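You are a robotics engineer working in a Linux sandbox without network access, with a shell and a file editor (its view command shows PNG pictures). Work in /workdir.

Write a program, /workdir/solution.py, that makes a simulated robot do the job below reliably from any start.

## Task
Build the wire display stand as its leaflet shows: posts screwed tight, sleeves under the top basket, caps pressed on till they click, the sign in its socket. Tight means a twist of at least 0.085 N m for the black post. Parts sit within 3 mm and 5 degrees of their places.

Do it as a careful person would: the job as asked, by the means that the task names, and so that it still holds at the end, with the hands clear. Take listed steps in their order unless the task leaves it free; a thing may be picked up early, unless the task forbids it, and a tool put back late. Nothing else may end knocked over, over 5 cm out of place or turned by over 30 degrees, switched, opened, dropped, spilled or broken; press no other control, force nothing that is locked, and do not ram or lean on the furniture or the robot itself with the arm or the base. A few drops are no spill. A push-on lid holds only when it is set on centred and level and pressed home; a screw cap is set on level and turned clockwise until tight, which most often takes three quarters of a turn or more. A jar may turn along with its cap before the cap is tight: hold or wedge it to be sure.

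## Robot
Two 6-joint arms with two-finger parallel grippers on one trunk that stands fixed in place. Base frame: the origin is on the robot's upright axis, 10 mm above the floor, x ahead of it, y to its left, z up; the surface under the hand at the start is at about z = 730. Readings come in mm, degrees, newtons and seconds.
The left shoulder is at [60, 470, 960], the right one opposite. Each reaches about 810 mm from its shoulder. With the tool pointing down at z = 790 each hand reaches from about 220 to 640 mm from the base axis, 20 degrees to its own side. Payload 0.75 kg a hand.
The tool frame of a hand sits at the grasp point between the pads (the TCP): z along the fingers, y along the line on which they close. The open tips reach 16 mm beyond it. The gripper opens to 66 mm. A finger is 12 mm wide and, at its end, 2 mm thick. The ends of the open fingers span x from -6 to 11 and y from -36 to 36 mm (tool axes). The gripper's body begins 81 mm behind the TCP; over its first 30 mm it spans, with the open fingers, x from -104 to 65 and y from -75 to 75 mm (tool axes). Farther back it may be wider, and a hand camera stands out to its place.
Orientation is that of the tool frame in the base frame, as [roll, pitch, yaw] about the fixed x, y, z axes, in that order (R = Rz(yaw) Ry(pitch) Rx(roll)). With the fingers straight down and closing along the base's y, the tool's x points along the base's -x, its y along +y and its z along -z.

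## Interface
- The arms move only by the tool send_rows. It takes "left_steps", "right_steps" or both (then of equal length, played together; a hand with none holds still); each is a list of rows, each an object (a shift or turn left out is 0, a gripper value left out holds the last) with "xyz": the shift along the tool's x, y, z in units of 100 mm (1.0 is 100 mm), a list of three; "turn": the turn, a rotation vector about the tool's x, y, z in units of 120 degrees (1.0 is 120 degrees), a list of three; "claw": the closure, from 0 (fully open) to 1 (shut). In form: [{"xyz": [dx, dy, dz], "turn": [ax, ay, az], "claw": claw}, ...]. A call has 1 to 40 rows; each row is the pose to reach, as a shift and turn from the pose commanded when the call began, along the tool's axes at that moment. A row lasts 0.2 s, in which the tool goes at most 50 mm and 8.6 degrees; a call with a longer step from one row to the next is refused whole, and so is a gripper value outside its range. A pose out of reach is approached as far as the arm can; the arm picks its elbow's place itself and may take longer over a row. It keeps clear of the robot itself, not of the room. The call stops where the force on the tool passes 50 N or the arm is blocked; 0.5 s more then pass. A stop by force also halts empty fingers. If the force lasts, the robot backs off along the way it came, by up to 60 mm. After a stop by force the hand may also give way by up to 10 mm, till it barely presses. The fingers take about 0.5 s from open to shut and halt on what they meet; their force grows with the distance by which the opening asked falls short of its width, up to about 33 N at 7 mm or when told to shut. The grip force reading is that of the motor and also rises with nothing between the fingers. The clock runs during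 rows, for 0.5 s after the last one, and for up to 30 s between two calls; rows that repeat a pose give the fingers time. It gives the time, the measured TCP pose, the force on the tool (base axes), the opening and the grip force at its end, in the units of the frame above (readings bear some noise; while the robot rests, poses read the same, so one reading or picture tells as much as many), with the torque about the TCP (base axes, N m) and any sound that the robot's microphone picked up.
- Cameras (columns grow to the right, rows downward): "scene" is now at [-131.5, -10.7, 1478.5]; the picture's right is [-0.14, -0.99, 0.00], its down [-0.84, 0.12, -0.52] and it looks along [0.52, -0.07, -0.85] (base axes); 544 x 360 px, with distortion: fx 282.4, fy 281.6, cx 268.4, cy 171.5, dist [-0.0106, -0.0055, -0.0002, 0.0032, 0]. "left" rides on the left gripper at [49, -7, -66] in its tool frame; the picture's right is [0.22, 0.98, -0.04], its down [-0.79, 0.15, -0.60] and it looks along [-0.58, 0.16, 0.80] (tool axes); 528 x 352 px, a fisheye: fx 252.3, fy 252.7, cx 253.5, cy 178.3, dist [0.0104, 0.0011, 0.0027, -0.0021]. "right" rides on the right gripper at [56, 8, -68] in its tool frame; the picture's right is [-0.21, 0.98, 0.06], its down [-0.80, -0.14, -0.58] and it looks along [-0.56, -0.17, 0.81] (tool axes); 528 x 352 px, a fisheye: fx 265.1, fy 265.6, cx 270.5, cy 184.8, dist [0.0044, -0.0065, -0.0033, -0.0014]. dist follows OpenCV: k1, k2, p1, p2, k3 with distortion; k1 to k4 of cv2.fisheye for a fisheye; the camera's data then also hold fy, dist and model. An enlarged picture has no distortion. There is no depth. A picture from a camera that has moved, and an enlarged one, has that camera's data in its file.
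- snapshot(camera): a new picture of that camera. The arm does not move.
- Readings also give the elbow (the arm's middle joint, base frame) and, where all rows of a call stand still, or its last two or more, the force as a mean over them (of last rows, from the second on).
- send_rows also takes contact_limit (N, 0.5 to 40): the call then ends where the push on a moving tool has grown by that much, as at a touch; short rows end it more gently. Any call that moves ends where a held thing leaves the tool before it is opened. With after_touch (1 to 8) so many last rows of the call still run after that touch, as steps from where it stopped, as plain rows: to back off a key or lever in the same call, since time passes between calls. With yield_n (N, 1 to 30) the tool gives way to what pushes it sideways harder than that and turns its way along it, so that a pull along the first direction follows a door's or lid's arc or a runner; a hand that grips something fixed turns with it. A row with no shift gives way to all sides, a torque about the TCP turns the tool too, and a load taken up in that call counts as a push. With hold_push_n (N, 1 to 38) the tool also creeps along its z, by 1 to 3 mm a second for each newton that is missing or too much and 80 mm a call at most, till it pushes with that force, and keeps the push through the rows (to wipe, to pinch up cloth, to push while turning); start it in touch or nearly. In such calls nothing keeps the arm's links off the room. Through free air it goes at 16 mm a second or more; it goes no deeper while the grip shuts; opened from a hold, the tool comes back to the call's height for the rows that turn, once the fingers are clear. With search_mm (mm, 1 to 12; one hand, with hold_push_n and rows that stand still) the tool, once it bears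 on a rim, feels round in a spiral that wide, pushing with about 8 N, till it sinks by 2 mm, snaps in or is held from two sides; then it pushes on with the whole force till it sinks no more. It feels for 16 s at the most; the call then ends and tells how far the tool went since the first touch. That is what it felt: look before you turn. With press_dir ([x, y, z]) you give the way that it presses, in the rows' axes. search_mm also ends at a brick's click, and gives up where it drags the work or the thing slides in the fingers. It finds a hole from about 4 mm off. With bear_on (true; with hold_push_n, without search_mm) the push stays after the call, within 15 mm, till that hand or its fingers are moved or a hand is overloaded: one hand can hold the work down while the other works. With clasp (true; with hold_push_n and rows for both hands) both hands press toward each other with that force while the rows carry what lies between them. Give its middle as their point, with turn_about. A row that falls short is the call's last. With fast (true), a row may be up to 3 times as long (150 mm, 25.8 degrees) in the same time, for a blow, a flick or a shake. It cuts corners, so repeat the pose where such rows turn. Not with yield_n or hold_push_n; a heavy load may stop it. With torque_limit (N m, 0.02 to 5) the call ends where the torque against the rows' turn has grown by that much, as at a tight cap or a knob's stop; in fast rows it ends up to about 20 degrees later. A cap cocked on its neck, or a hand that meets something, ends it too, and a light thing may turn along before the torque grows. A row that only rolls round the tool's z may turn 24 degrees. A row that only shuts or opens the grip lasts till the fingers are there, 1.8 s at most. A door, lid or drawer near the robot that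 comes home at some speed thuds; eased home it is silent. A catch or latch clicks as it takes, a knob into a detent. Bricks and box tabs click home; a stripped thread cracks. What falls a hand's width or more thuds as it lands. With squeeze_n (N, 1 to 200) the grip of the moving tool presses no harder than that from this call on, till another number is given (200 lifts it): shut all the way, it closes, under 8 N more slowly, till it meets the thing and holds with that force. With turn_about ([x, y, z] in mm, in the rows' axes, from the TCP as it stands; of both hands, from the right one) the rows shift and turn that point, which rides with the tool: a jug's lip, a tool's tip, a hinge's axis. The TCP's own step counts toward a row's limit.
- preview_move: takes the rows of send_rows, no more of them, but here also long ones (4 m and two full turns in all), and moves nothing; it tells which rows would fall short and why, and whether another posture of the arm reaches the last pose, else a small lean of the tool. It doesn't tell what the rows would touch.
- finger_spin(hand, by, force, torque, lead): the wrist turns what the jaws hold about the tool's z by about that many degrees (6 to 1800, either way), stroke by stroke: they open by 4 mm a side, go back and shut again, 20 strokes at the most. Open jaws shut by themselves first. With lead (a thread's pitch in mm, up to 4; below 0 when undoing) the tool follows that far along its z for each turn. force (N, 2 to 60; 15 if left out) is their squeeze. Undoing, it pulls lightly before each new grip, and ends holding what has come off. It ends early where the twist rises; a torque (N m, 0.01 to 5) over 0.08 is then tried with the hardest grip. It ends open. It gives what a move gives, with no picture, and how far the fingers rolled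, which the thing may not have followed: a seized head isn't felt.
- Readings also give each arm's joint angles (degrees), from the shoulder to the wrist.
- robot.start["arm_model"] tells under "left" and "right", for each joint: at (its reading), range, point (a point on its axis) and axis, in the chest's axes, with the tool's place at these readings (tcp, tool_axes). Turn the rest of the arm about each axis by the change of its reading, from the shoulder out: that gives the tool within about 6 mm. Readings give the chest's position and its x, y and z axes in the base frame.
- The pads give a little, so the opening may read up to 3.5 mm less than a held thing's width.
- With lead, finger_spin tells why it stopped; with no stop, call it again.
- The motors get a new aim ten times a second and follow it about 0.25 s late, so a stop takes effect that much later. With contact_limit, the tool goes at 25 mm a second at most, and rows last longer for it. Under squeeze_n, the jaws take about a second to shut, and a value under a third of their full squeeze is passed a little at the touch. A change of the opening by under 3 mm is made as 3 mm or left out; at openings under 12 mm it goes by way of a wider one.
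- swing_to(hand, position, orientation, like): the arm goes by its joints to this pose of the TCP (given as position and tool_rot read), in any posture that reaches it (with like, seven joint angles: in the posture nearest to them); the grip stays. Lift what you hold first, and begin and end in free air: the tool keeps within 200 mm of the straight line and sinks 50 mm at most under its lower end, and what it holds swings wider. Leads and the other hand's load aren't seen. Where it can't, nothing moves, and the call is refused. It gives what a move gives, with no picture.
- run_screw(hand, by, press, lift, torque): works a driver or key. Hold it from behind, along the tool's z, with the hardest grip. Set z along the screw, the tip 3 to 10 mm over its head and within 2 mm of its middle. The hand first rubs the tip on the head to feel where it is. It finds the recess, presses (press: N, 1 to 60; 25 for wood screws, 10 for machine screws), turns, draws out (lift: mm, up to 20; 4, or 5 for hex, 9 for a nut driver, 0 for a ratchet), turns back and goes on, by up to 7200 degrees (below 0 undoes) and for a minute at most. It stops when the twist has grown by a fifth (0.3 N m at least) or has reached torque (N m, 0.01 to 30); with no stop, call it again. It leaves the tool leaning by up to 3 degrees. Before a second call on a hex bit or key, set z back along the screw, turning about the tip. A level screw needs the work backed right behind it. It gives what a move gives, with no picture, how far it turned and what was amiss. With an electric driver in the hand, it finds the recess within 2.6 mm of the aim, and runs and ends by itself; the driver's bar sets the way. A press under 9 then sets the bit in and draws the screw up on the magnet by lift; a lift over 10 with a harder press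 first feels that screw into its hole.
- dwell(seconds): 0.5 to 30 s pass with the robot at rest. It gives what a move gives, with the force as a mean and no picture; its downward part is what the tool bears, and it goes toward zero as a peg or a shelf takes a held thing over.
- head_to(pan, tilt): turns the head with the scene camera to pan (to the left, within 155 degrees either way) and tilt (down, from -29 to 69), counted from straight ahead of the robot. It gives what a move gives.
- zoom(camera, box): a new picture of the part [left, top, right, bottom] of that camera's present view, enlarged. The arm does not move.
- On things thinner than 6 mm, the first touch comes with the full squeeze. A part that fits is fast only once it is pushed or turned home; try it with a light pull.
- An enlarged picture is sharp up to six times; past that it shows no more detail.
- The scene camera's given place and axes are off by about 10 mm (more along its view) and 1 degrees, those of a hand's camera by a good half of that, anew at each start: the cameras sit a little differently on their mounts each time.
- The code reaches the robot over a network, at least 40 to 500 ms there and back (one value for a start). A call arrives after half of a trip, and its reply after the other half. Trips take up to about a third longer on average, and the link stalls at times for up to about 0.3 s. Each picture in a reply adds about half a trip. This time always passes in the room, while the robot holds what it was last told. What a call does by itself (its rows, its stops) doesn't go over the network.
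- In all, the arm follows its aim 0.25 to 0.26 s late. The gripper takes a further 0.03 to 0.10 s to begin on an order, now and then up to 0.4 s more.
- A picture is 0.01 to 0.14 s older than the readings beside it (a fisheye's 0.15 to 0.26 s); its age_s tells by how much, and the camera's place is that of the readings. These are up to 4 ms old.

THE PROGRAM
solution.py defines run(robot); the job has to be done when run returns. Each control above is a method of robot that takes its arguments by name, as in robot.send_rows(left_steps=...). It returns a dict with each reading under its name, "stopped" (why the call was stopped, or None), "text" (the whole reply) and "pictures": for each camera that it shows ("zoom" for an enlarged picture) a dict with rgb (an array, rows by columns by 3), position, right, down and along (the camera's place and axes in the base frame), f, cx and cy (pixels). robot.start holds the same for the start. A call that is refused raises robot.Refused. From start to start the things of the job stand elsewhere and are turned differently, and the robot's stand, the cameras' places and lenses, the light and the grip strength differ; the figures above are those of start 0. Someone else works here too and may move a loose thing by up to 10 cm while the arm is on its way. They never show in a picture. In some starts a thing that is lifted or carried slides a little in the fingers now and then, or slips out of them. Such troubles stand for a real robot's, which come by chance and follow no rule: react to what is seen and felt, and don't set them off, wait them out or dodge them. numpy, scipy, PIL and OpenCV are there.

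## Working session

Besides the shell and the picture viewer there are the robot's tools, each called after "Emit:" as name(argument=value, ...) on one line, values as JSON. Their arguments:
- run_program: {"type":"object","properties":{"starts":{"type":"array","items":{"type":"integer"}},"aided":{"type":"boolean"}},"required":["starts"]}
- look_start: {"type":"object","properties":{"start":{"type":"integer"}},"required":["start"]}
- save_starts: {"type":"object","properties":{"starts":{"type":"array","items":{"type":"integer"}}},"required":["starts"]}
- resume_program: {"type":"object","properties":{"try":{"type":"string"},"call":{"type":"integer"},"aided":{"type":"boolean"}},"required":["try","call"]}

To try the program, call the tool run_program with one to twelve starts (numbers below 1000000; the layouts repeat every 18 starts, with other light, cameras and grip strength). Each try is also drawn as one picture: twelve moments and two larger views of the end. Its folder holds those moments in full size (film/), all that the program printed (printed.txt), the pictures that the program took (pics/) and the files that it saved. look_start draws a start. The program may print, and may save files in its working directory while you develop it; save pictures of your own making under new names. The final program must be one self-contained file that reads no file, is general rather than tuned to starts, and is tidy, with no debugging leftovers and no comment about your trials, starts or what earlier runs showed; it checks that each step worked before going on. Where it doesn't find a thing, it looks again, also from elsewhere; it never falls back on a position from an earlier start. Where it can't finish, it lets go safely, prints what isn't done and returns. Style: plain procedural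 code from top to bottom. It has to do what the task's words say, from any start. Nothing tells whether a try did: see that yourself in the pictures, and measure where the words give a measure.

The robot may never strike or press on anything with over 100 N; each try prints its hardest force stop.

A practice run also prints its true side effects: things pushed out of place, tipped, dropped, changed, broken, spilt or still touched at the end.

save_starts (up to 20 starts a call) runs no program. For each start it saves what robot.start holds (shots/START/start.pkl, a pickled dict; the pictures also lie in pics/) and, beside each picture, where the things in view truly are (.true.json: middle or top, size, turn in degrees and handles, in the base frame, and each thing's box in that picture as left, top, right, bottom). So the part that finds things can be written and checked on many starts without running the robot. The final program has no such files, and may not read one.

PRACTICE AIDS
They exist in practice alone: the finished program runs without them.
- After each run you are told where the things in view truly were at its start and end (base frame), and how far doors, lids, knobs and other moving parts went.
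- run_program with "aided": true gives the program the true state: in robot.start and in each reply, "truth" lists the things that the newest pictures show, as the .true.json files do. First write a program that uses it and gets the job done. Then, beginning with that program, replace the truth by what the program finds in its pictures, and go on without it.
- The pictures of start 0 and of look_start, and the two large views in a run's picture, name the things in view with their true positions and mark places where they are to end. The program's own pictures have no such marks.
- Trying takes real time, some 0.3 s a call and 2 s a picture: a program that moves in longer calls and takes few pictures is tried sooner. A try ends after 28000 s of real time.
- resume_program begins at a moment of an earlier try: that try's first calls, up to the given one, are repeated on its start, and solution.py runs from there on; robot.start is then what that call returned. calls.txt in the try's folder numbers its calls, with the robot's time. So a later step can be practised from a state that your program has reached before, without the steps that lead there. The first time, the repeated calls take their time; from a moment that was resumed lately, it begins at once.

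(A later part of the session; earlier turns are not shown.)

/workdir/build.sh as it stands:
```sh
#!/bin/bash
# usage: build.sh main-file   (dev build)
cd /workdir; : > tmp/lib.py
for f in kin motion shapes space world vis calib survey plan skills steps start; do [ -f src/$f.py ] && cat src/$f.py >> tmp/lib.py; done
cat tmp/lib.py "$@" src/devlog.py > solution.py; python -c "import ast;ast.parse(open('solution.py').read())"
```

```bash
cd /workdir; wc -l src/*.py exp/*.py; cat mk.py
```

```text
   206 src/calib.py
    55 src/devlog.py
   190 src/kin.py
   195 src/motion.py
   269 src/plan.py
   104 src/shapes.py
   406 src/skills.py
   111 src/space.py
    17 src/start.py
   113 src/steps.py
   189 src/survey.py
   330 src/vis.py
    53 src/world.py
    30 exp/e1.py
    10 exp/e10.py
    14 exp/e11.py
     9 exp/e12.py
    21 exp/e13.py
    21 exp/e14.py
    20 exp/e2.py
    30 exp/e3.py
    24 exp/e4.py
    25 exp/e5.py
    28 exp/e6.py
    28 exp/e7.py
    20 exp/e8.py
    26 exp/e9.py
    44 exp/m0.py
    33 exp/m1.py
    23 exp/main.py
  2644 total
"""mk.py LAST [run:mark ...]  -> builds solution.py (dev) and prints the resume arguments"""
import sys,pickle,base64,subprocess,re
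last=sys.argv[1]; R={}
for a in sys.argv[2:]:
    run,m=a.split(':'); n,blob=pickle.load(open(f'runs/{run}/extra.pkl','rb'))['marks'][m]
    log=pickle.load(open(f'runs/{run}/log.pkl','rb')); r=[x[3] for x in log if x[0]<=n and 'left_position' in x[3]][-1]
    total=max(int(l.split()[0].rstrip('.:')) for l in open(f'runs/{run}/calls.txt') if re.match(r'\s*\d+',l))
    import zlib; j=pickle.loads(zlib.decompress(blob)); j.pop('inland',0); blob=zlib.compress(pickle.dumps(j))
    R[(r['t'],*r['left_position'],*r['right_position'])]=(m,base64.b64encode(blob).decode())
    print(run,'call',total-log[-1][0]+n)
open('tmp/cfg.py','w').write('\nLAST = %r\nRESUME = %r\n'%(last,R))
subprocess.run(['./build.sh','tmp/cfg.py','exp/main.py'])
```

```bash
cd /workdir; cat src/motion.py src/skills.py
```

```text
# ---------------------------------------------------------------- reading and moving the arms

WEIGHT = {"base": 0.0, "basket": 0.38, "post": 0.03, "sleeve": 0.0, "cap": 0.0, "sign": 0.0}
SHOULDER_STRENGTH = 11.3        # N m of gravity against which a shoulder still rises


def gravity_torques(hand, q, kg=0.0, centre=ORIGIN):
    """What each joint bears of the arm's weight and of a load, whose centre is given in the tool's frame."""
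    tool, points, axes = chain(hand, q)
    shoulder, elbow, wrist = (points[..., k, :] for k in (1, 2, 3))
    masses = ((0.8, 0.35 * shoulder + 0.65 * elbow, 2), (0.75, (elbow + wrist) / 2, 3),
              (0.8, apply(tool, [-15.0, 0.0, -115.0]), 6), (kg, (tool @ shift(centre))[..., :3, 3], 6))
    return sum(-9.81e-3 * kg * np.cross(axes, place[..., None, :] - points)[..., 2] * (np.arange(6) < joints)
               for kg, place, joints in masses)


def burden(job, hand, q):
    load = job[hand]["load"]
    return gravity_torques(hand, q, WEIGHT[load["kind"]], load["held"][:3, 3]) if load else gravity_torques(hand, q)


def note_readings(job, reply):
    """Keep both arms' readings; the pose reading sharpens the coarser joint readings."""
    for hand in HANDS:
        arm = job[hand]
        read = pose(Rotation.from_euler("xyz", reply[hand + "_tool_rot"], degrees=True).as_matrix(),
                    reply[hand + "_position"])
        q = np.delete(np.array(reply[hand + "_joint angles"], float), 2)
        tool, slopes = jacobian(hand, q)
        weight = np.array([1, 1, 1, 2, 2, 2.0])
        q += np.linalg.lstsq(np.vstack([slopes * weight[:, None], 2 * np.eye(6)]),
                             np.append(pose_gap(read, tool) * weight, np.zeros(6)), rcond=None)[0]
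        arm["way"] = np.clip(arm["way"] + (q - arm.get("q", q)) / 0.25, -1, 1)
        arm.update(q=q, read=read, width=reply[hand + "_width"], gravity=burden(job, hand, q),
                   force=np.array(reply[hand + "_wrist_force"]), torque=np.array(reply[hand + "_ft_torque"]))
    job["still"] = False
    return reply


def rest(job):
    """Let the arms come to rest, so that readings and pictures agree."""
    if not job["still"]:
        note_readings(job, job["robot"].dwell(seconds=0.5))
        job["still"] = True


def joint_errors(errors, gravity, way):
    """By how much the joints truly differ from their readings: offset, give under load, and play."""
    return errors[:6] + errors[6:12] * gravity + errors[12:18] * way


def true_joints(job, hand):
    arm = job[hand]
    return arm["q"] + joint_errors(arm["errors"], arm["gravity"], arm["way"])


def true_tool(job, hand):
    return forward(hand, true_joints(job, hand))


def command_for(job, hand, q, way):
    """The command that leaves the soft joints truly at q when they arrive going this way (0: staying)."""
    arm, gravity = job[hand], burden(job, hand, q)
    sag = np.array([0, 0.155, 0.125, 0.75, 0.42, 0]) * gravity + arm["sag"]
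    friction = np.array([0.11, 0.34 + 0.068 * abs(gravity[1]), 0.3 + 0.055 * abs(gravity[2]), 0.12, 0.22, 0.22]) + arm["friction"]
    return q - joint_errors(arm["errors"], gravity, np.where(way, way, arm["way"])) - sag + way * friction


def swing_to_command(job, hand, command):
    goal = forward(hand, command)
    reply = note_readings(job, job["robot"].swing_to(
        hand=hand, position=goal[:3, 3].tolist(), like=np.insert(command, 2, 0.0).tolist(),
        orientation=Rotation.from_matrix(goal[:3, :3]).as_euler("xyz", degrees=True).tolist()))
    job[hand]["aim"] = command_for(job, hand, true_joints(job, hand), np.zeros(6)) if reply["stopped"] else command
    return reply


def play(job, hand, commands, opening=None, **options):
    """Send joint commands as rows. Tells whether all of them were played."""
    arm = job[hand]
    filled, last = [], arm["aim"]
    for q in commands:
        gap = pose_gap(forward(hand, q), forward(hand, last))
        turn_limit = 23.0 if np.array_equal(q[:5], arm["aim"][:5]) and np.array_equal(q[:5], last[:5]) else 7.5
        count = int(max(1, np.ceil(length(gap[:3]) / 42), np.ceil(length(gap[3:]) / turn_limit),
                        np.ceil(np.abs(q - last).max() / 23)))
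        filled += list(np.linspace(last, q, count + 1)[1:])
        last = q
    for first in range(0, len(filled), 40):
        batch = np.array(filled[first:first + 40])
        rows = [{"xyz": (step[:3, 3] / 100).tolist(), "turn": (vector_of(step[:3, :3]) / 120).tolist()}
                for step in inverse(forward(hand, arm["aim"])) @ forward(hand, batch)]
        if opening is not None:
            rows[0]["claw"] = float(np.clip(1 - opening / FULL_OPENING, 0, 1))
        reply = note_readings(job, job["robot"].send_rows(**{hand + "_steps": rows}, **options))
        arm.update(aim=batch[-1], told=reply["text"])
        if reply["stopped"]:
            note(job, "stop", reply["stopped"])  #dev
            arm["aim"] = command_for(job, hand, true_joints(job, hand), np.zeros(6))
            return False
    return True


def follow(job, hand, path, learn=True, **options):
    """Lead the true joints along a path, allowing for sag and friction, and learn from where they end."""
    arm = job[hand]
    last, commands = true_joints(job, hand), []
    for q in path:
        way = np.sign(q - last) * (np.abs(q - last) > 0.02)
        commands.append(command_for(job, hand, q, way))
        last = q
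    done = play(job, hand, commands, **options)
    if done and learn and abs(arm["force"][2]) < 12:
        miss = np.clip(true_joints(job, hand) - last, -0.8, 0.8) * [1, 1, 1, abs(last[4]) > 25, 1, 0]
        arm["sag"] = np.clip(arm["sag"] + 0.35 * miss, -1.5, 1.5)
        arm["friction"] = np.clip(arm["friction"] - 0.15 * miss * way, -0.1, 0.3)
    return done


def straight_joints(hand, q, goal, step, point=ORIGIN):
    """Joint angles along the straight way from q to the goal pose."""
    first = forward(hand, q)
    gap = pose_gap(goal, first)
    path = [q]
    for share in np.linspace(0, 1, int(max(length(gap[:3]) / step, length(gap[3:]) / 4.0)) + 2)[1:]:
        between = pose(rot_of(gap[3:] * share) @ first[:3, :3], first[:3, 3] + gap[:3] * share)
        path.append(solve_near(hand, between, path[-1], point))
    return path[1:]


def glide(job, hand, goal, step=10.0, point=ORIGIN, **options):
    """Move the true tool along a straight line, step mm a row."""
    return follow(job, hand, straight_joints(hand, true_joints(job, hand), goal, step, point), **options)


def nudge(job, hand, wanted, point=ORIGIN, learn=True, rows=1):
    """Shift a point of the tool a little, by as few joints as will do it, since each joint that moves adds its error."""
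    q = true_joints(job, hand)
    slopes = jacobian(hand, q, point)[1][:3]
    weight = np.array([1.0, 1.0, 0.3])
    choices = []
    for used in grid(*[(0, 1)] * 3, (0,), (0, 1), (0,)):
        step = np.linalg.lstsq(np.vstack([slopes * used * weight[:, None], 0.4 * np.eye(6)]),
                               np.append(wanted * weight, np.zeros(6)), rcond=None)[0]
        cost = length((slopes @ step - wanted) * weight) ** 2 + used @ [0.12, 0.1, 0.2, 0, 0.2, 0] + 0.4 * step @ step
        choices.append((cost, step))
    return follow(job, hand, np.linspace(q, q + min(choices, key=lambda choice: choice[0])[1], rows + 1)[1:], learn)


def settle(job, hand, goal, point=ORIGIN, within=0.8, height=1.5, tries=5):
    """Creep till a point of the tool stands where the goal pose puts it. Returns what is still missing."""
    for attempt in range(tries + 1):
        gap = pose_gap(goal, true_tool(job, hand), point)
        aligned = length(gap[3:]) < 1.2 or attempt > 1
        if attempt == tries or job[hand]["force"][2] > 15 or (length(gap[:2]) < within and abs(gap[2]) < height and aligned):
            return gap[:3]
        if aligned and length(gap[:3]) < 6:
            nudge(job, hand, gap[:3], point)
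        else:
            glide(job, hand, goal, 6.0, point)


def swing(job, hand, q, halvings=3):
    """Go by the joints to the true angles q."""
    start = true_joints(job, hand)
    job[hand]["sag"] *= 0.5
    try:
        reply = swing_to_command(job, hand, command_for(job, hand, q, np.sign(np.round(q - start))))
    except job["robot"].Refused as refusal:
        if not halvings:
            raise Trouble("the %s arm cannot swing: %s" % (hand, refusal))
        swing(job, hand, (start + q) / 2, halvings - 1)
        swing(job, hand, q, halvings - 1)
        return
    if reply["stopped"]:
        raise Trouble("the %s arm was stopped on its way: %s" % (hand, reply["stopped"]))


def travel(job, hand, goal):
    """Bring an arm to true joint angles by a clear way; slowly, if it carries the basket."""
    load = job[hand]["load"]
    for q in route(job, hand, goal):
        if load and load["kind"] == "basket":
            start = true_joints(job, hand)
            if not follow(job, hand, np.linspace(start, q, 3 + int(np.abs((q - start) / [2, 2, 2, 5, 4, 6]).max()))[1:]):
                raise Trouble("the %s arm was stopped on its way" % hand)
        swing(job, hand, q)
    rest(job)


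def set_grip(job, hand, opening, squeeze=200):
    play(job, hand, [job[hand]["aim"]], opening, squeeze_n=squeeze)
    return job[hand]["width"]


# ---------------------------------------------------------------- measuring things close to the hands

def set_pose(job, thing, frame):
    """Note a thing's new pose; the parts that are on the base go along with it."""
    if thing is job["base"]:
        for part in job["things"]:
            if part["state"] in ("parked", "placed", "fitted") and part is not thing:
                part["pose"] = frame @ inverse(thing["pose"]) @ part["pose"]
        if thing["state"] == "fitted":
            job["work"] = frame
    thing["pose"] = frame


def unsettle(thing, degrees, millimetres, about=None):
    """Allow for a thing having turned and shifted a little, in its own axes or in the given ones."""
    thing["doubt"] = thing["doubt"] + doubt_of(degrees, millimetres, np.eye(4) if about is None else inverse(about) @ thing["pose"])


def observe(job, pics, things):
    """Fit things to pictures; all cameras but the first may be a little off. Tells which things were seen."""
    cameras = [np.linalg.inv(doubt_of(0.25, 1.2)) * (1 if j else 1e4) for j in range(len(pics))]
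    for thing in things:
        unsettle(thing, 0.08, 0.15 if thing["state"] == "held" else 0.5, pics[0]["tool"])
    normal = block_diag(*[np.linalg.inv(thing["doubt"]) for thing in things], *cameras)
    pull, seen = np.zeros(len(normal)), np.zeros(len(things), bool)
    for j, pic in enumerate(pics):
        for i, thing in enumerate(things):
            frame = inverse(pic["pose"]) @ thing["pose"]
            fit = measure(job, pic, thing, thing["doubt"] + (j > 0) * doubt_of(0.25, 1.2, frame))
            change = inverse(thing["pose"]) @ fit["pose"]
            note(job, "  fit", pic["n"], thing["kind"], fit["share"], int(fit["count"]), vector_of(change[:3, :3]), change[:3, 3])  #dev
            if fit["share"] > 0.42 and fit["count"] > 20:
                slopes = np.zeros((6, len(normal)))
                slopes[:, 6 * i:][:, :6], slopes[:, 6 * (len(things) + j):][:, :6] = np.eye(6), -motion_in(frame)
                told = np.linalg.inv(4 * np.linalg.inv(fit["told"] + 1e-4 * np.eye(6)) + doubt_of(0.03, 0.1))
                normal += slopes.T @ told @ slopes
                error = np.append(vector_of(change[:3, :3]), change[:3, 3])
                pull += slopes.T @ told @ error
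                seen[i] = True
    doubt = np.linalg.inv(normal)
    for i, (thing, step) in enumerate(zip(things, (doubt @ pull).reshape(-1, 6))):
        set_pose(job, thing, thing["pose"] @ pose(rot_of(step[:3]), step[3:]))
        thing["doubt"] = doubt[6 * i:, 6 * i:][:6, :6]
        for hand in HANDS:
            if job[hand]["load"] is thing:
                thing["held"] = inverse(true_tool(job, hand)) @ thing["pose"]
    return seen


def look(job, hands, things, points):
    """Measure things in new pictures, enlarged round the given points."""
    pics = [take_picture(job, hand, points) for hand in hands]
    for hand in HANDS:
        if job[hand]["load"]:
            job[hand]["load"]["pose"] = true_tool(job, hand) @ job[hand]["load"]["held"]
    return observe(job, pics, things)


def inspect(job, hand, things):
    """Turn a hand's camera on some things and measure them. Tells whether all were seen."""
    points = np.vstack([outer_points(job, thing) for thing in things])
    face(job, hand, points.mean(0), np.array([130, 170, 220, 300]) + length(np.ptp(points, axis=0)) / 3, ignore=things)
    return look(job, [hand], things, points).all()


def around(frame, *half):
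    return apply(frame, grid(*[(-size, size) for size in half]))


# ---------------------------------------------------------------- taking things and setting them down

THICKNESS = {"post": 15.9, "sleeve": 21.2, "cap": 21.6, "sign": 3.8, "base": 3.6, "basket": 3.6}


def pads_of(kind):
    return np.array([2.5, 0.0, PAD_DEPTH[kind]])


def check_grip(job, hand):
    thing, width = job[hand]["load"], job[hand]["width"]
    expected = THICKNESS[thing["kind"]] * job["scale"]
    if not max(expected - 4, 1.0) < width < expected + 3:
        raise Trouble("the %s hand does not hold the %s as it should (%.1f mm)" % (hand, thing["kind"], width))


def slide_to(job, hand, tool, step=5.0):
    if not glide(job, hand, tool, step):
        raise Trouble("the %s hand was stopped" % hand)


def pose_above(job, hand, tool, least):
    """The tool's pose lifted as far as is easy, and at least by the given height if the arm can."""
    tools = shift(np.outer(least + np.array([30, 20, 10, 0, -5, -10]), UP)) @ tool
    q = joints_for(hand, tools)
    if np.isnan(q).all():
        raise Trouble("the %s hand cannot reach far enough" % hand)
    easy = (q[:, 2] > 30) & (clearance(job, hand, q, hand_balls(job, hand), obstacles(job)) > 6)
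    return tools[np.argmax((easy | (np.arange(6) > 2)) & ~np.isnan(q[:, 0]))]


def come_above(job, hand, tool, least):
    travel(job, hand, joints_for(hand, pose_above(job, hand, tool, least)))


def rise(job, hand, least):
    """Lift a hand straight up from its work, leaning it a little if it must."""
    tool = true_tool(job, hand)
    try:
        goal = pose_above(job, hand, tool, least)
    except Trouble:
        goal = shift(least * UP) @ tool
    slide_to(job, hand, goal, 6.0)


def close_in(job, hand, thing, tool, lift):
    """Bring open fingers down round a thing, looking on the way. Returns the tool's pose, fitted to the thing."""
    pads = pads_of(thing["kind"])
    spot, yaw = apply(inverse(thing["pose"]) @ tool, pads), yaw_of(thing["pose"])
    come_above(job, hand, tool, lift)
    for height in (0.9 * LIFT[thing["kind"]], 0.0):
        if not look(job, [hand], [thing], outer_points(job, thing))[0]:
            raise Trouble("the %s is not where it was" % thing["kind"])
        turn = rot_z(0.0 if thing["kind"] in ROUND else yaw_of(thing["pose"]) - yaw)
        goal = pose(turn @ tool[:3, :3], apply(thing["pose"], spot)) @ shift(-pads)
        if height:
            slide_to(job, hand, shift(height * UP) @ goal)
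    settle(job, hand, shift(0.85 * LIFT[thing["kind"]] * UP) @ goal, pads, 2.0, 5.0)
    slide_to(job, hand, goal, 4.0)
    gap = settle(job, hand, goal, pads, 1.2)
    note(job, "close in", thing["kind"], gap)  #dev
    if length(gap) > 3.5:
        raise Trouble("the %s hand does not get round the %s" % (hand, thing["kind"]))
    return goal


def grip(job, hand, thing, goal):
    """Shut the fingers on a thing, and note how it should now lie between them."""
    pads = pads_of(thing["kind"])
    off = (apply(inverse(true_tool(job, hand)) @ goal, pads) - pads) * [1, 0, 1]
    set_grip(job, hand, 0.0)
    thing.update(state="held", held=shift(off) @ inverse(goal) @ thing["pose"])
    thing["doubt"] = doubt_of((1.0, 2.0, 1.0), (1.2, 0.7, 1.2), shift(-pads) @ thing["held"])
    job[hand]["load"] = thing
    note(job, "grip", hand, thing["kind"], job[hand]["width"], off)  #dev
    check_grip(job, hand)


def take_hold(job, hand, thing, tool):
    park(job, OTHER[hand])
    set_grip(job, hand, OPENING[thing["kind"]])
    unsettle(thing, (2.5, 2.5, 1.5) if thing["kind"] in WANTED else (0.5, 0.5, 1.0), (3, 3, 1.5))
    grip(job, hand, thing, close_in(job, hand, thing, tool, lift_of(job, thing["kind"], thing["pose"])))


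def take(job, hand, thing, tool):
    lift = lift_of(job, thing["kind"], thing["pose"])
    take_hold(job, hand, thing, tool)
    rise(job, hand, lift)
    check_grip(job, hand)


def let_go(job, hand, state):
    thing = job[hand]["load"]
    set_pose(job, thing, true_tool(job, hand) @ thing["held"])
    thing["state"] = state
    job[hand]["load"] = None
    set_grip(job, hand, OPENING[thing["kind"]])


def pass_on(job, plan):
    """Hand the load to the other hand, if the plan says so."""
    giver = plan["hand"]
    if plan["giver"] is None:
        return
    taker, thing = OTHER[giver], job[giver]["load"]
    kind = thing["kind"]
    park(job, taker)
    set_grip(job, taker, OPENING[kind])
    travel(job, giver, joints_for(giver, plan["giver"]))
    settle(job, giver, plan["giver"], within=2.0, height=2.0)
    check_grip(job, giver)
    thing["pose"] = plan["giver"] @ thing["held"]
    unsettle(thing, 2.5, 2.0, plan["giver"])
    goal = close_in(job, taker, thing, plan["taker"], LIFT[kind])
    if set_grip(job, taker, 0.0) < 1.0:
        raise Trouble("the %s hand missed the %s" % (taker, kind))
    let_go(job, giver, "held")
    grip(job, taker, thing, goal)
    slide_to(job, giver, shift(LIFT[kind] * UP) @ true_tool(job, giver))
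    check_grip(job, taker)


def stance_for(job, hand, frame, lift, prisms):
    """The twin of a pose in which the hand can best leave its load."""
    thing = job[hand]["load"]
    twins = frame @ twins_of(thing["kind"])
    costs = stance_costs(job, hand, thing["kind"], twins, thing["held"], lift - 8, prisms, -3.0)
    if costs.min() == np.inf:
        raise Trouble("the %s hand cannot set the %s down as it holds it" % (hand, thing["kind"]))
    return twins[costs.argmin()]


def put(job, hand, spot):
    """Set the load down on the table and see where it stands."""
    thing = job[hand]["load"]
    kind = thing["kind"]
    park(job, OTHER[hand])
    if kind in ROUND:
        look(job, [hand], [thing], outer_points(job, dict(thing, pose=true_tool(job, hand) @ thing["held"])))
    spot = stance_for(job, hand, spot, LIFT[kind], obstacles(job))
    tool = spot @ inverse(thing["held"])
    come_above(job, hand, tool, LIFT[kind])
    check_grip(job, hand)
    slide_to(job, hand, shift(16 * UP) @ tool)
    settle(job, hand, shift(15 * UP) @ tool, within=2.0, height=4.0)
    glide(job, hand, shift(-1.5 * UP) @ tool, 2.5, learn=False)
    let_go(job, hand, "loose")
    rise(job, hand, LIFT[kind])
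    thing.update(pose=spot, doubt=doubt_of((1.0, 1.0, 2.0), (3, 3, 1.5)))
    if not look(job, [hand], [thing], outer_points(job, thing))[0]:
        raise Trouble("the %s does not stand where it was put" % kind)


# ---------------------------------------------------------------- putting parts on the stand

PROBE = {"post": 6.0, "sleeve": 6.0, "cap": 5.0, "basket": 8.0, "sign": 5.0}
SEARCH_STEP = {"post": 1.2, "sleeve": 1.0, "cap": 0.8, "basket": 1.5, "sign": 0.4}
JOINT_STIFFNESS = np.array([43.0, 265.0, 227.0, 78.0, 37.0, 10.4])


def watch(job, hand, target, distances):
    """Bring a hand's camera to see the other hand's work from the side. Tells whether it found a place."""
    set_grip(job, hand, FULL_OPENING)
    q, cameras = viewpoints(job, hand, target, distances, (-60, -30, 0, 30, 60), 18.0, job["things"])
    if not len(q):
        return False
    worker = OTHER[hand]
    sight = np.linspace(target + 22 * unit(cameras - target), cameras, 24, axis=1)
    balls = placed_balls(true_tool(job, worker), hand_balls(job, worker, job[worker]["width"]))
    blocked = np.minimum((length(sight[:, :, None] - balls[:, :3]) - balls[:, 3]).min((1, 2)),
                         ball_gaps(np.insert(sight[:, 2:], 3, 0.0, axis=-1), obstacles(job)).min(-1))
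    ways = unit(cameras - target)
    own_way = unit(apply(true_tool(job, worker) @ job[worker]["mount"], ORIGIN) - target)
    cost = (length(cameras - target) / 80 + np.maximum(14 - blocked, 0) / 4 + 2 * (ways @ own_way) ** 2
            + 6 * (ways[:, 2] - 0.6) ** 2 + posture_cost(q) / 4)
    travel(job, hand, q[cost.argmin()])
    return True


def insert(job, hand, corner=0):
    """Lower the load onto its seat: line it up by sight, feel whether it sinks, and try close by till it does."""
    thing, base = job[hand]["load"], job["base"]
    kind = thing["kind"]
    entry = ENTRY[kind] * job["scale"]
    park(job, OTHER[hand])
    look(job, [hand], [thing], outer_points(job, dict(thing, pose=true_tool(job, hand) @ thing["held"])))
    prisms = obstacles(job) if kind == "post" else later_obstacles(job, kind, (), corner if kind in ROUND else None)
    place = inverse(base["pose"]) @ stance_for(job, hand, seat(job, kind, corner), entry + LOOK_GAP, prisms)

    def tool_at(gap, aside=(0, 0)):
        return base["pose"] @ shift([*aside, entry + gap]) @ place @ inverse(thing["held"])

    def offset():
        return apply(inverse(base["pose"]) @ true_tool(job, hand) @ thing["held"], ORIGIN) - place[:3, 3] - entry * UP

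    def see():
        size = {"basket": (120, 70, 25), "sign": (45, 10, 40), "post": (25, 25, 60)}.get(kind, (18, 18, 45))
        return look(job, eyes, [thing, base], around(base["pose"] @ place @ shift(entry * UP), *size)).all()

    eyes = [hand]
    come_above(job, hand, tool_at(0), LOOK_GAP)
    unsettle(base, (0.2, 0.2, 0.7), (2, 2, 1))
    for attempt in range(14):
        check_grip(job, hand)
        if len(eyes) == 1 and (attempt > 1 or kind not in ROUND):
            distances = (260, 300, 340) if kind == "basket" else (130, 160, 200, 250, 300)
            eyes += [OTHER[hand]] * watch(job, OTHER[hand], apply(base["pose"] @ place, entry * UP), distances)
        for gap in (LOOK_GAP - 3, 3.5)[attempt > 0:]:
            if not see():
                raise Trouble("the %s or the stand is not to be seen where it should be" % kind)
            aside = SEARCH_STEP[kind] * np.sqrt(max(attempt - 2, 0)) * rot_z(137.5 * attempt)[:2, 0]
            glide(job, hand, tool_at(gap, aside), 3.0, thing["held"][:3, 3])
        if kind not in ROUND:
            see()
        mouth = thing["held"][:3, 3]
        settle(job, hand, tool_at(3, aside), mouth, 0.5 * SEARCH_STEP[kind], 1.5, 8)
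        before = offset()  #dev
        nudge(job, hand, pose_gap(tool_at(-PROBE[kind], aside), true_tool(job, hand), mouth)[:3], mouth, False, 4)
        note(job, "probe", kind, attempt, before, offset(), job[hand]["force"])  #dev
        unsettle(thing, (0.3, 1.5, 0.3), (0.4, 0.1, 0.4), true_tool(job, hand) @ shift(pads_of(kind)))
        if offset()[2] < -0.5 * PROBE[kind]:
            see()
            note(job, "seen", offset())  #dev
            if offset()[2] < -0.5 * PROBE[kind] and length(offset()[:2]) < 5:
                break
        glide(job, hand, shift((10 - offset()[2]) * UP) @ true_tool(job, hand), 4.0, learn=False)
    else:
        raise Trouble("the %s does not go onto its seat" % kind)
    if kind not in ("post", "cap"):
        glide(job, hand, tool_at(-entry - 1, offset()[:2]), 2.5, thing["held"][:3, 3], learn=False)
        note(job, "down", offset(), job[hand]["force"])  #dev
        see()  #dev
    let_go(job, hand, "placed")
    thing["corner"] = corner
    rise(job, hand, max(LIFT[kind] - 14, entry) + 10)
    thing["doubt"] = doubt_of(1.5, (1.0, 1.0, 2.0))
    unsettle(base, (0.1, 0.1, 0.5), (1.5, 1.5, 0.5))
    if not see():
        raise Trouble("the %s is not to be seen on its seat" % kind)
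    note(job, "placed", kind, seat_error(job, thing))  #dev


def seat_error(job, thing):
    """How far a part stands beside and above its seat, and how far it leans."""
    frame = inverse(seat(job, thing["kind"], thing["corner"])) @ thing["pose"]
    return np.array([length(frame[:2, 3]), frame[2, 3], tilt_of(frame)])


def nearer_hand(job, corner):
    hand = HANDS[np.argmin([length(seat(job, "cap", corner)[:3, 3] - SHOULDER[hand]) for hand in HANDS])]
    park(job, OTHER[hand])
    return hand


def roll(job, hand, degrees, step, **options):
    """Turn the hand about its fingers, clockwise as it looks. Tells whether it went all the way."""
    turns = np.linspace(0, SIDE[hand] * degrees, 1 + int(np.ceil(abs(degrees) / step + 1e-9)))[1:]
    return play(job, hand, job[hand]["aim"] + np.outer(turns, np.eye(6)[5]), **options)


def screw_in(job, post):
    """Turn a post down its stud, stroke by stroke, till it takes well over the twist that is asked."""
    hand, base = nearer_hand(job, post["corner"]), job["base"]
    pads = UP * PAD_DEPTH["post"]

    def grasp():
        return upright_over(hand, seat(job, "post", post["corner"]) @ shift(UP * (GRASP_HEIGHT["post"] * job["scale"] + 2))) @ shift(-pads)

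    set_grip(job, hand, 30.0)
    come_above(job, hand, grasp(), 30.0)
    for stroke in range(10):
        unsettle(base, (0.1, 0.1, 1.0), (1.5, 1.5, 0.7), post["pose"])
        if not look(job, [hand], [base], outer_points(job, base))[0] and not stroke:
            raise Trouble("the stand is not where it was")
        if not stroke:
            settle(job, hand, shift(27 * UP) @ grasp(), pads, 2.5, 5.0)
            slide_to(job, hand, grasp(), 4.0)
        roll(job, hand, -138 - SIDE[hand] * job[hand]["q"][5], 22.0)
        gap = settle(job, hand, pose(true_tool(job, hand)[:3, :3], grasp()[:3, 3]), within=1.0, height=2.0)
        if not 0.7 < set_grip(job, hand, 0.0) / THICKNESS["post"] / job["scale"] < 1.15:
            raise Trouble("the post is not between the fingers")
        free = roll(job, hand, 270, 6.9, torque_limit=0.08)
        twists = [job[hand]["torque"][2]]
        for _ in range(0 if free else 5):
            roll(job, hand, 2.5, 1.0)
            twists.append(job[hand]["torque"][2])
            if min(twists[-2:]) > 0.17:
                break
        note(job, "stroke", stroke, gap, free, job[hand]["q"][5], np.array(twists), pose_gap(grasp(), true_tool(job, hand))[:3])  #dev
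        set_grip(job, hand, 28.0)
        if not free and np.sort(twists)[-2] > 0.14:
            break
    else:
        raise Trouble("the post does not get tight")
    rise(job, hand, 30.0)
    unsettle(base, (0.1, 0.1, 2.5), (1.5, 1.5, 0.5), post["pose"])
    post.update(pose=seat(job, "post", post["corner"]) @ shift(UP), doubt=doubt_of(0.5, (1.5, 1.5, 2.0)))
    roll(job, hand, -SIDE[hand] * job[hand]["q"][5] + 0.1, 22.0)
    seen = look(job, [hand], [post, base], around(post["pose"] @ shift(45 * UP), 30, 30, 100))
    note(job, "screwed", seen, seat_error(job, post))  #dev


def press_home(job, cap):
    """Press a cap with the shut fingertips, harder and harder, till it clicks."""
    hand, base = nearer_hand(job, cap["corner"]), job["base"]
    tips = np.array([2.5, 0.0, 16.0])

    def tool_at(gap):
        upright = pose(base["pose"][:3, :3], apply(cap["pose"], UP * (16 * job["scale"] + gap)))
        return upright_over(hand, upright) @ shift(-tips)

    come_above(job, hand, tool_at(0), 14.0)
    unsettle(base, (0.1, 0.1, 0.5), (1.5, 1.5, 1.0))
    unsettle(cap, 0.5, 1.2)
    if not look(job, [hand], [cap, base], around(cap["pose"], 35, 35, 35))[0]:
        raise Trouble("the cap is not on its post")
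    set_grip(job, hand, 0.0)
    slide_to(job, hand, tool_at(4), 3.0)
    settle(job, hand, tool_at(3), tips, 1.0)
    glide(job, hand, tool_at(-1), 1.5, tips, learn=False)
    touch = job[hand]["aim"]
    per_newton = np.degrees(np.degrees(jacobian(hand, true_joints(job, hand), tips)[1][2]) / -1000 / JOINT_STIFFNESS)
    for force in (4, 8, 13, 18, 24, 30, 36, 42):
        done = play(job, hand, np.linspace(job[hand]["aim"], touch + force * per_newton, 4)[1:])
        clicked = "click" in job[hand]["told"]
        note(job, "press", force, pose_gap(true_tool(job, hand), tool_at(0), tips)[:3], job[hand]["force"], clicked)  #dev
        if clicked or not done:
            break
    play(job, hand, np.linspace(job[hand]["aim"], touch, 6)[1:])
    rise(job, hand, 25.0)
    set_grip(job, hand, OPENING["cap"])
    cap.update(pose=seat(job, "cap", cap["corner"]) @ shift(UP), doubt=doubt_of(1.0, (1.5, 1.5, 3.0)))
    seen = look(job, [hand], [cap, base], around(cap["pose"], 35, 35, 35))
    note(job, "pressed", seen, seat_error(job, cap))  #dev
```

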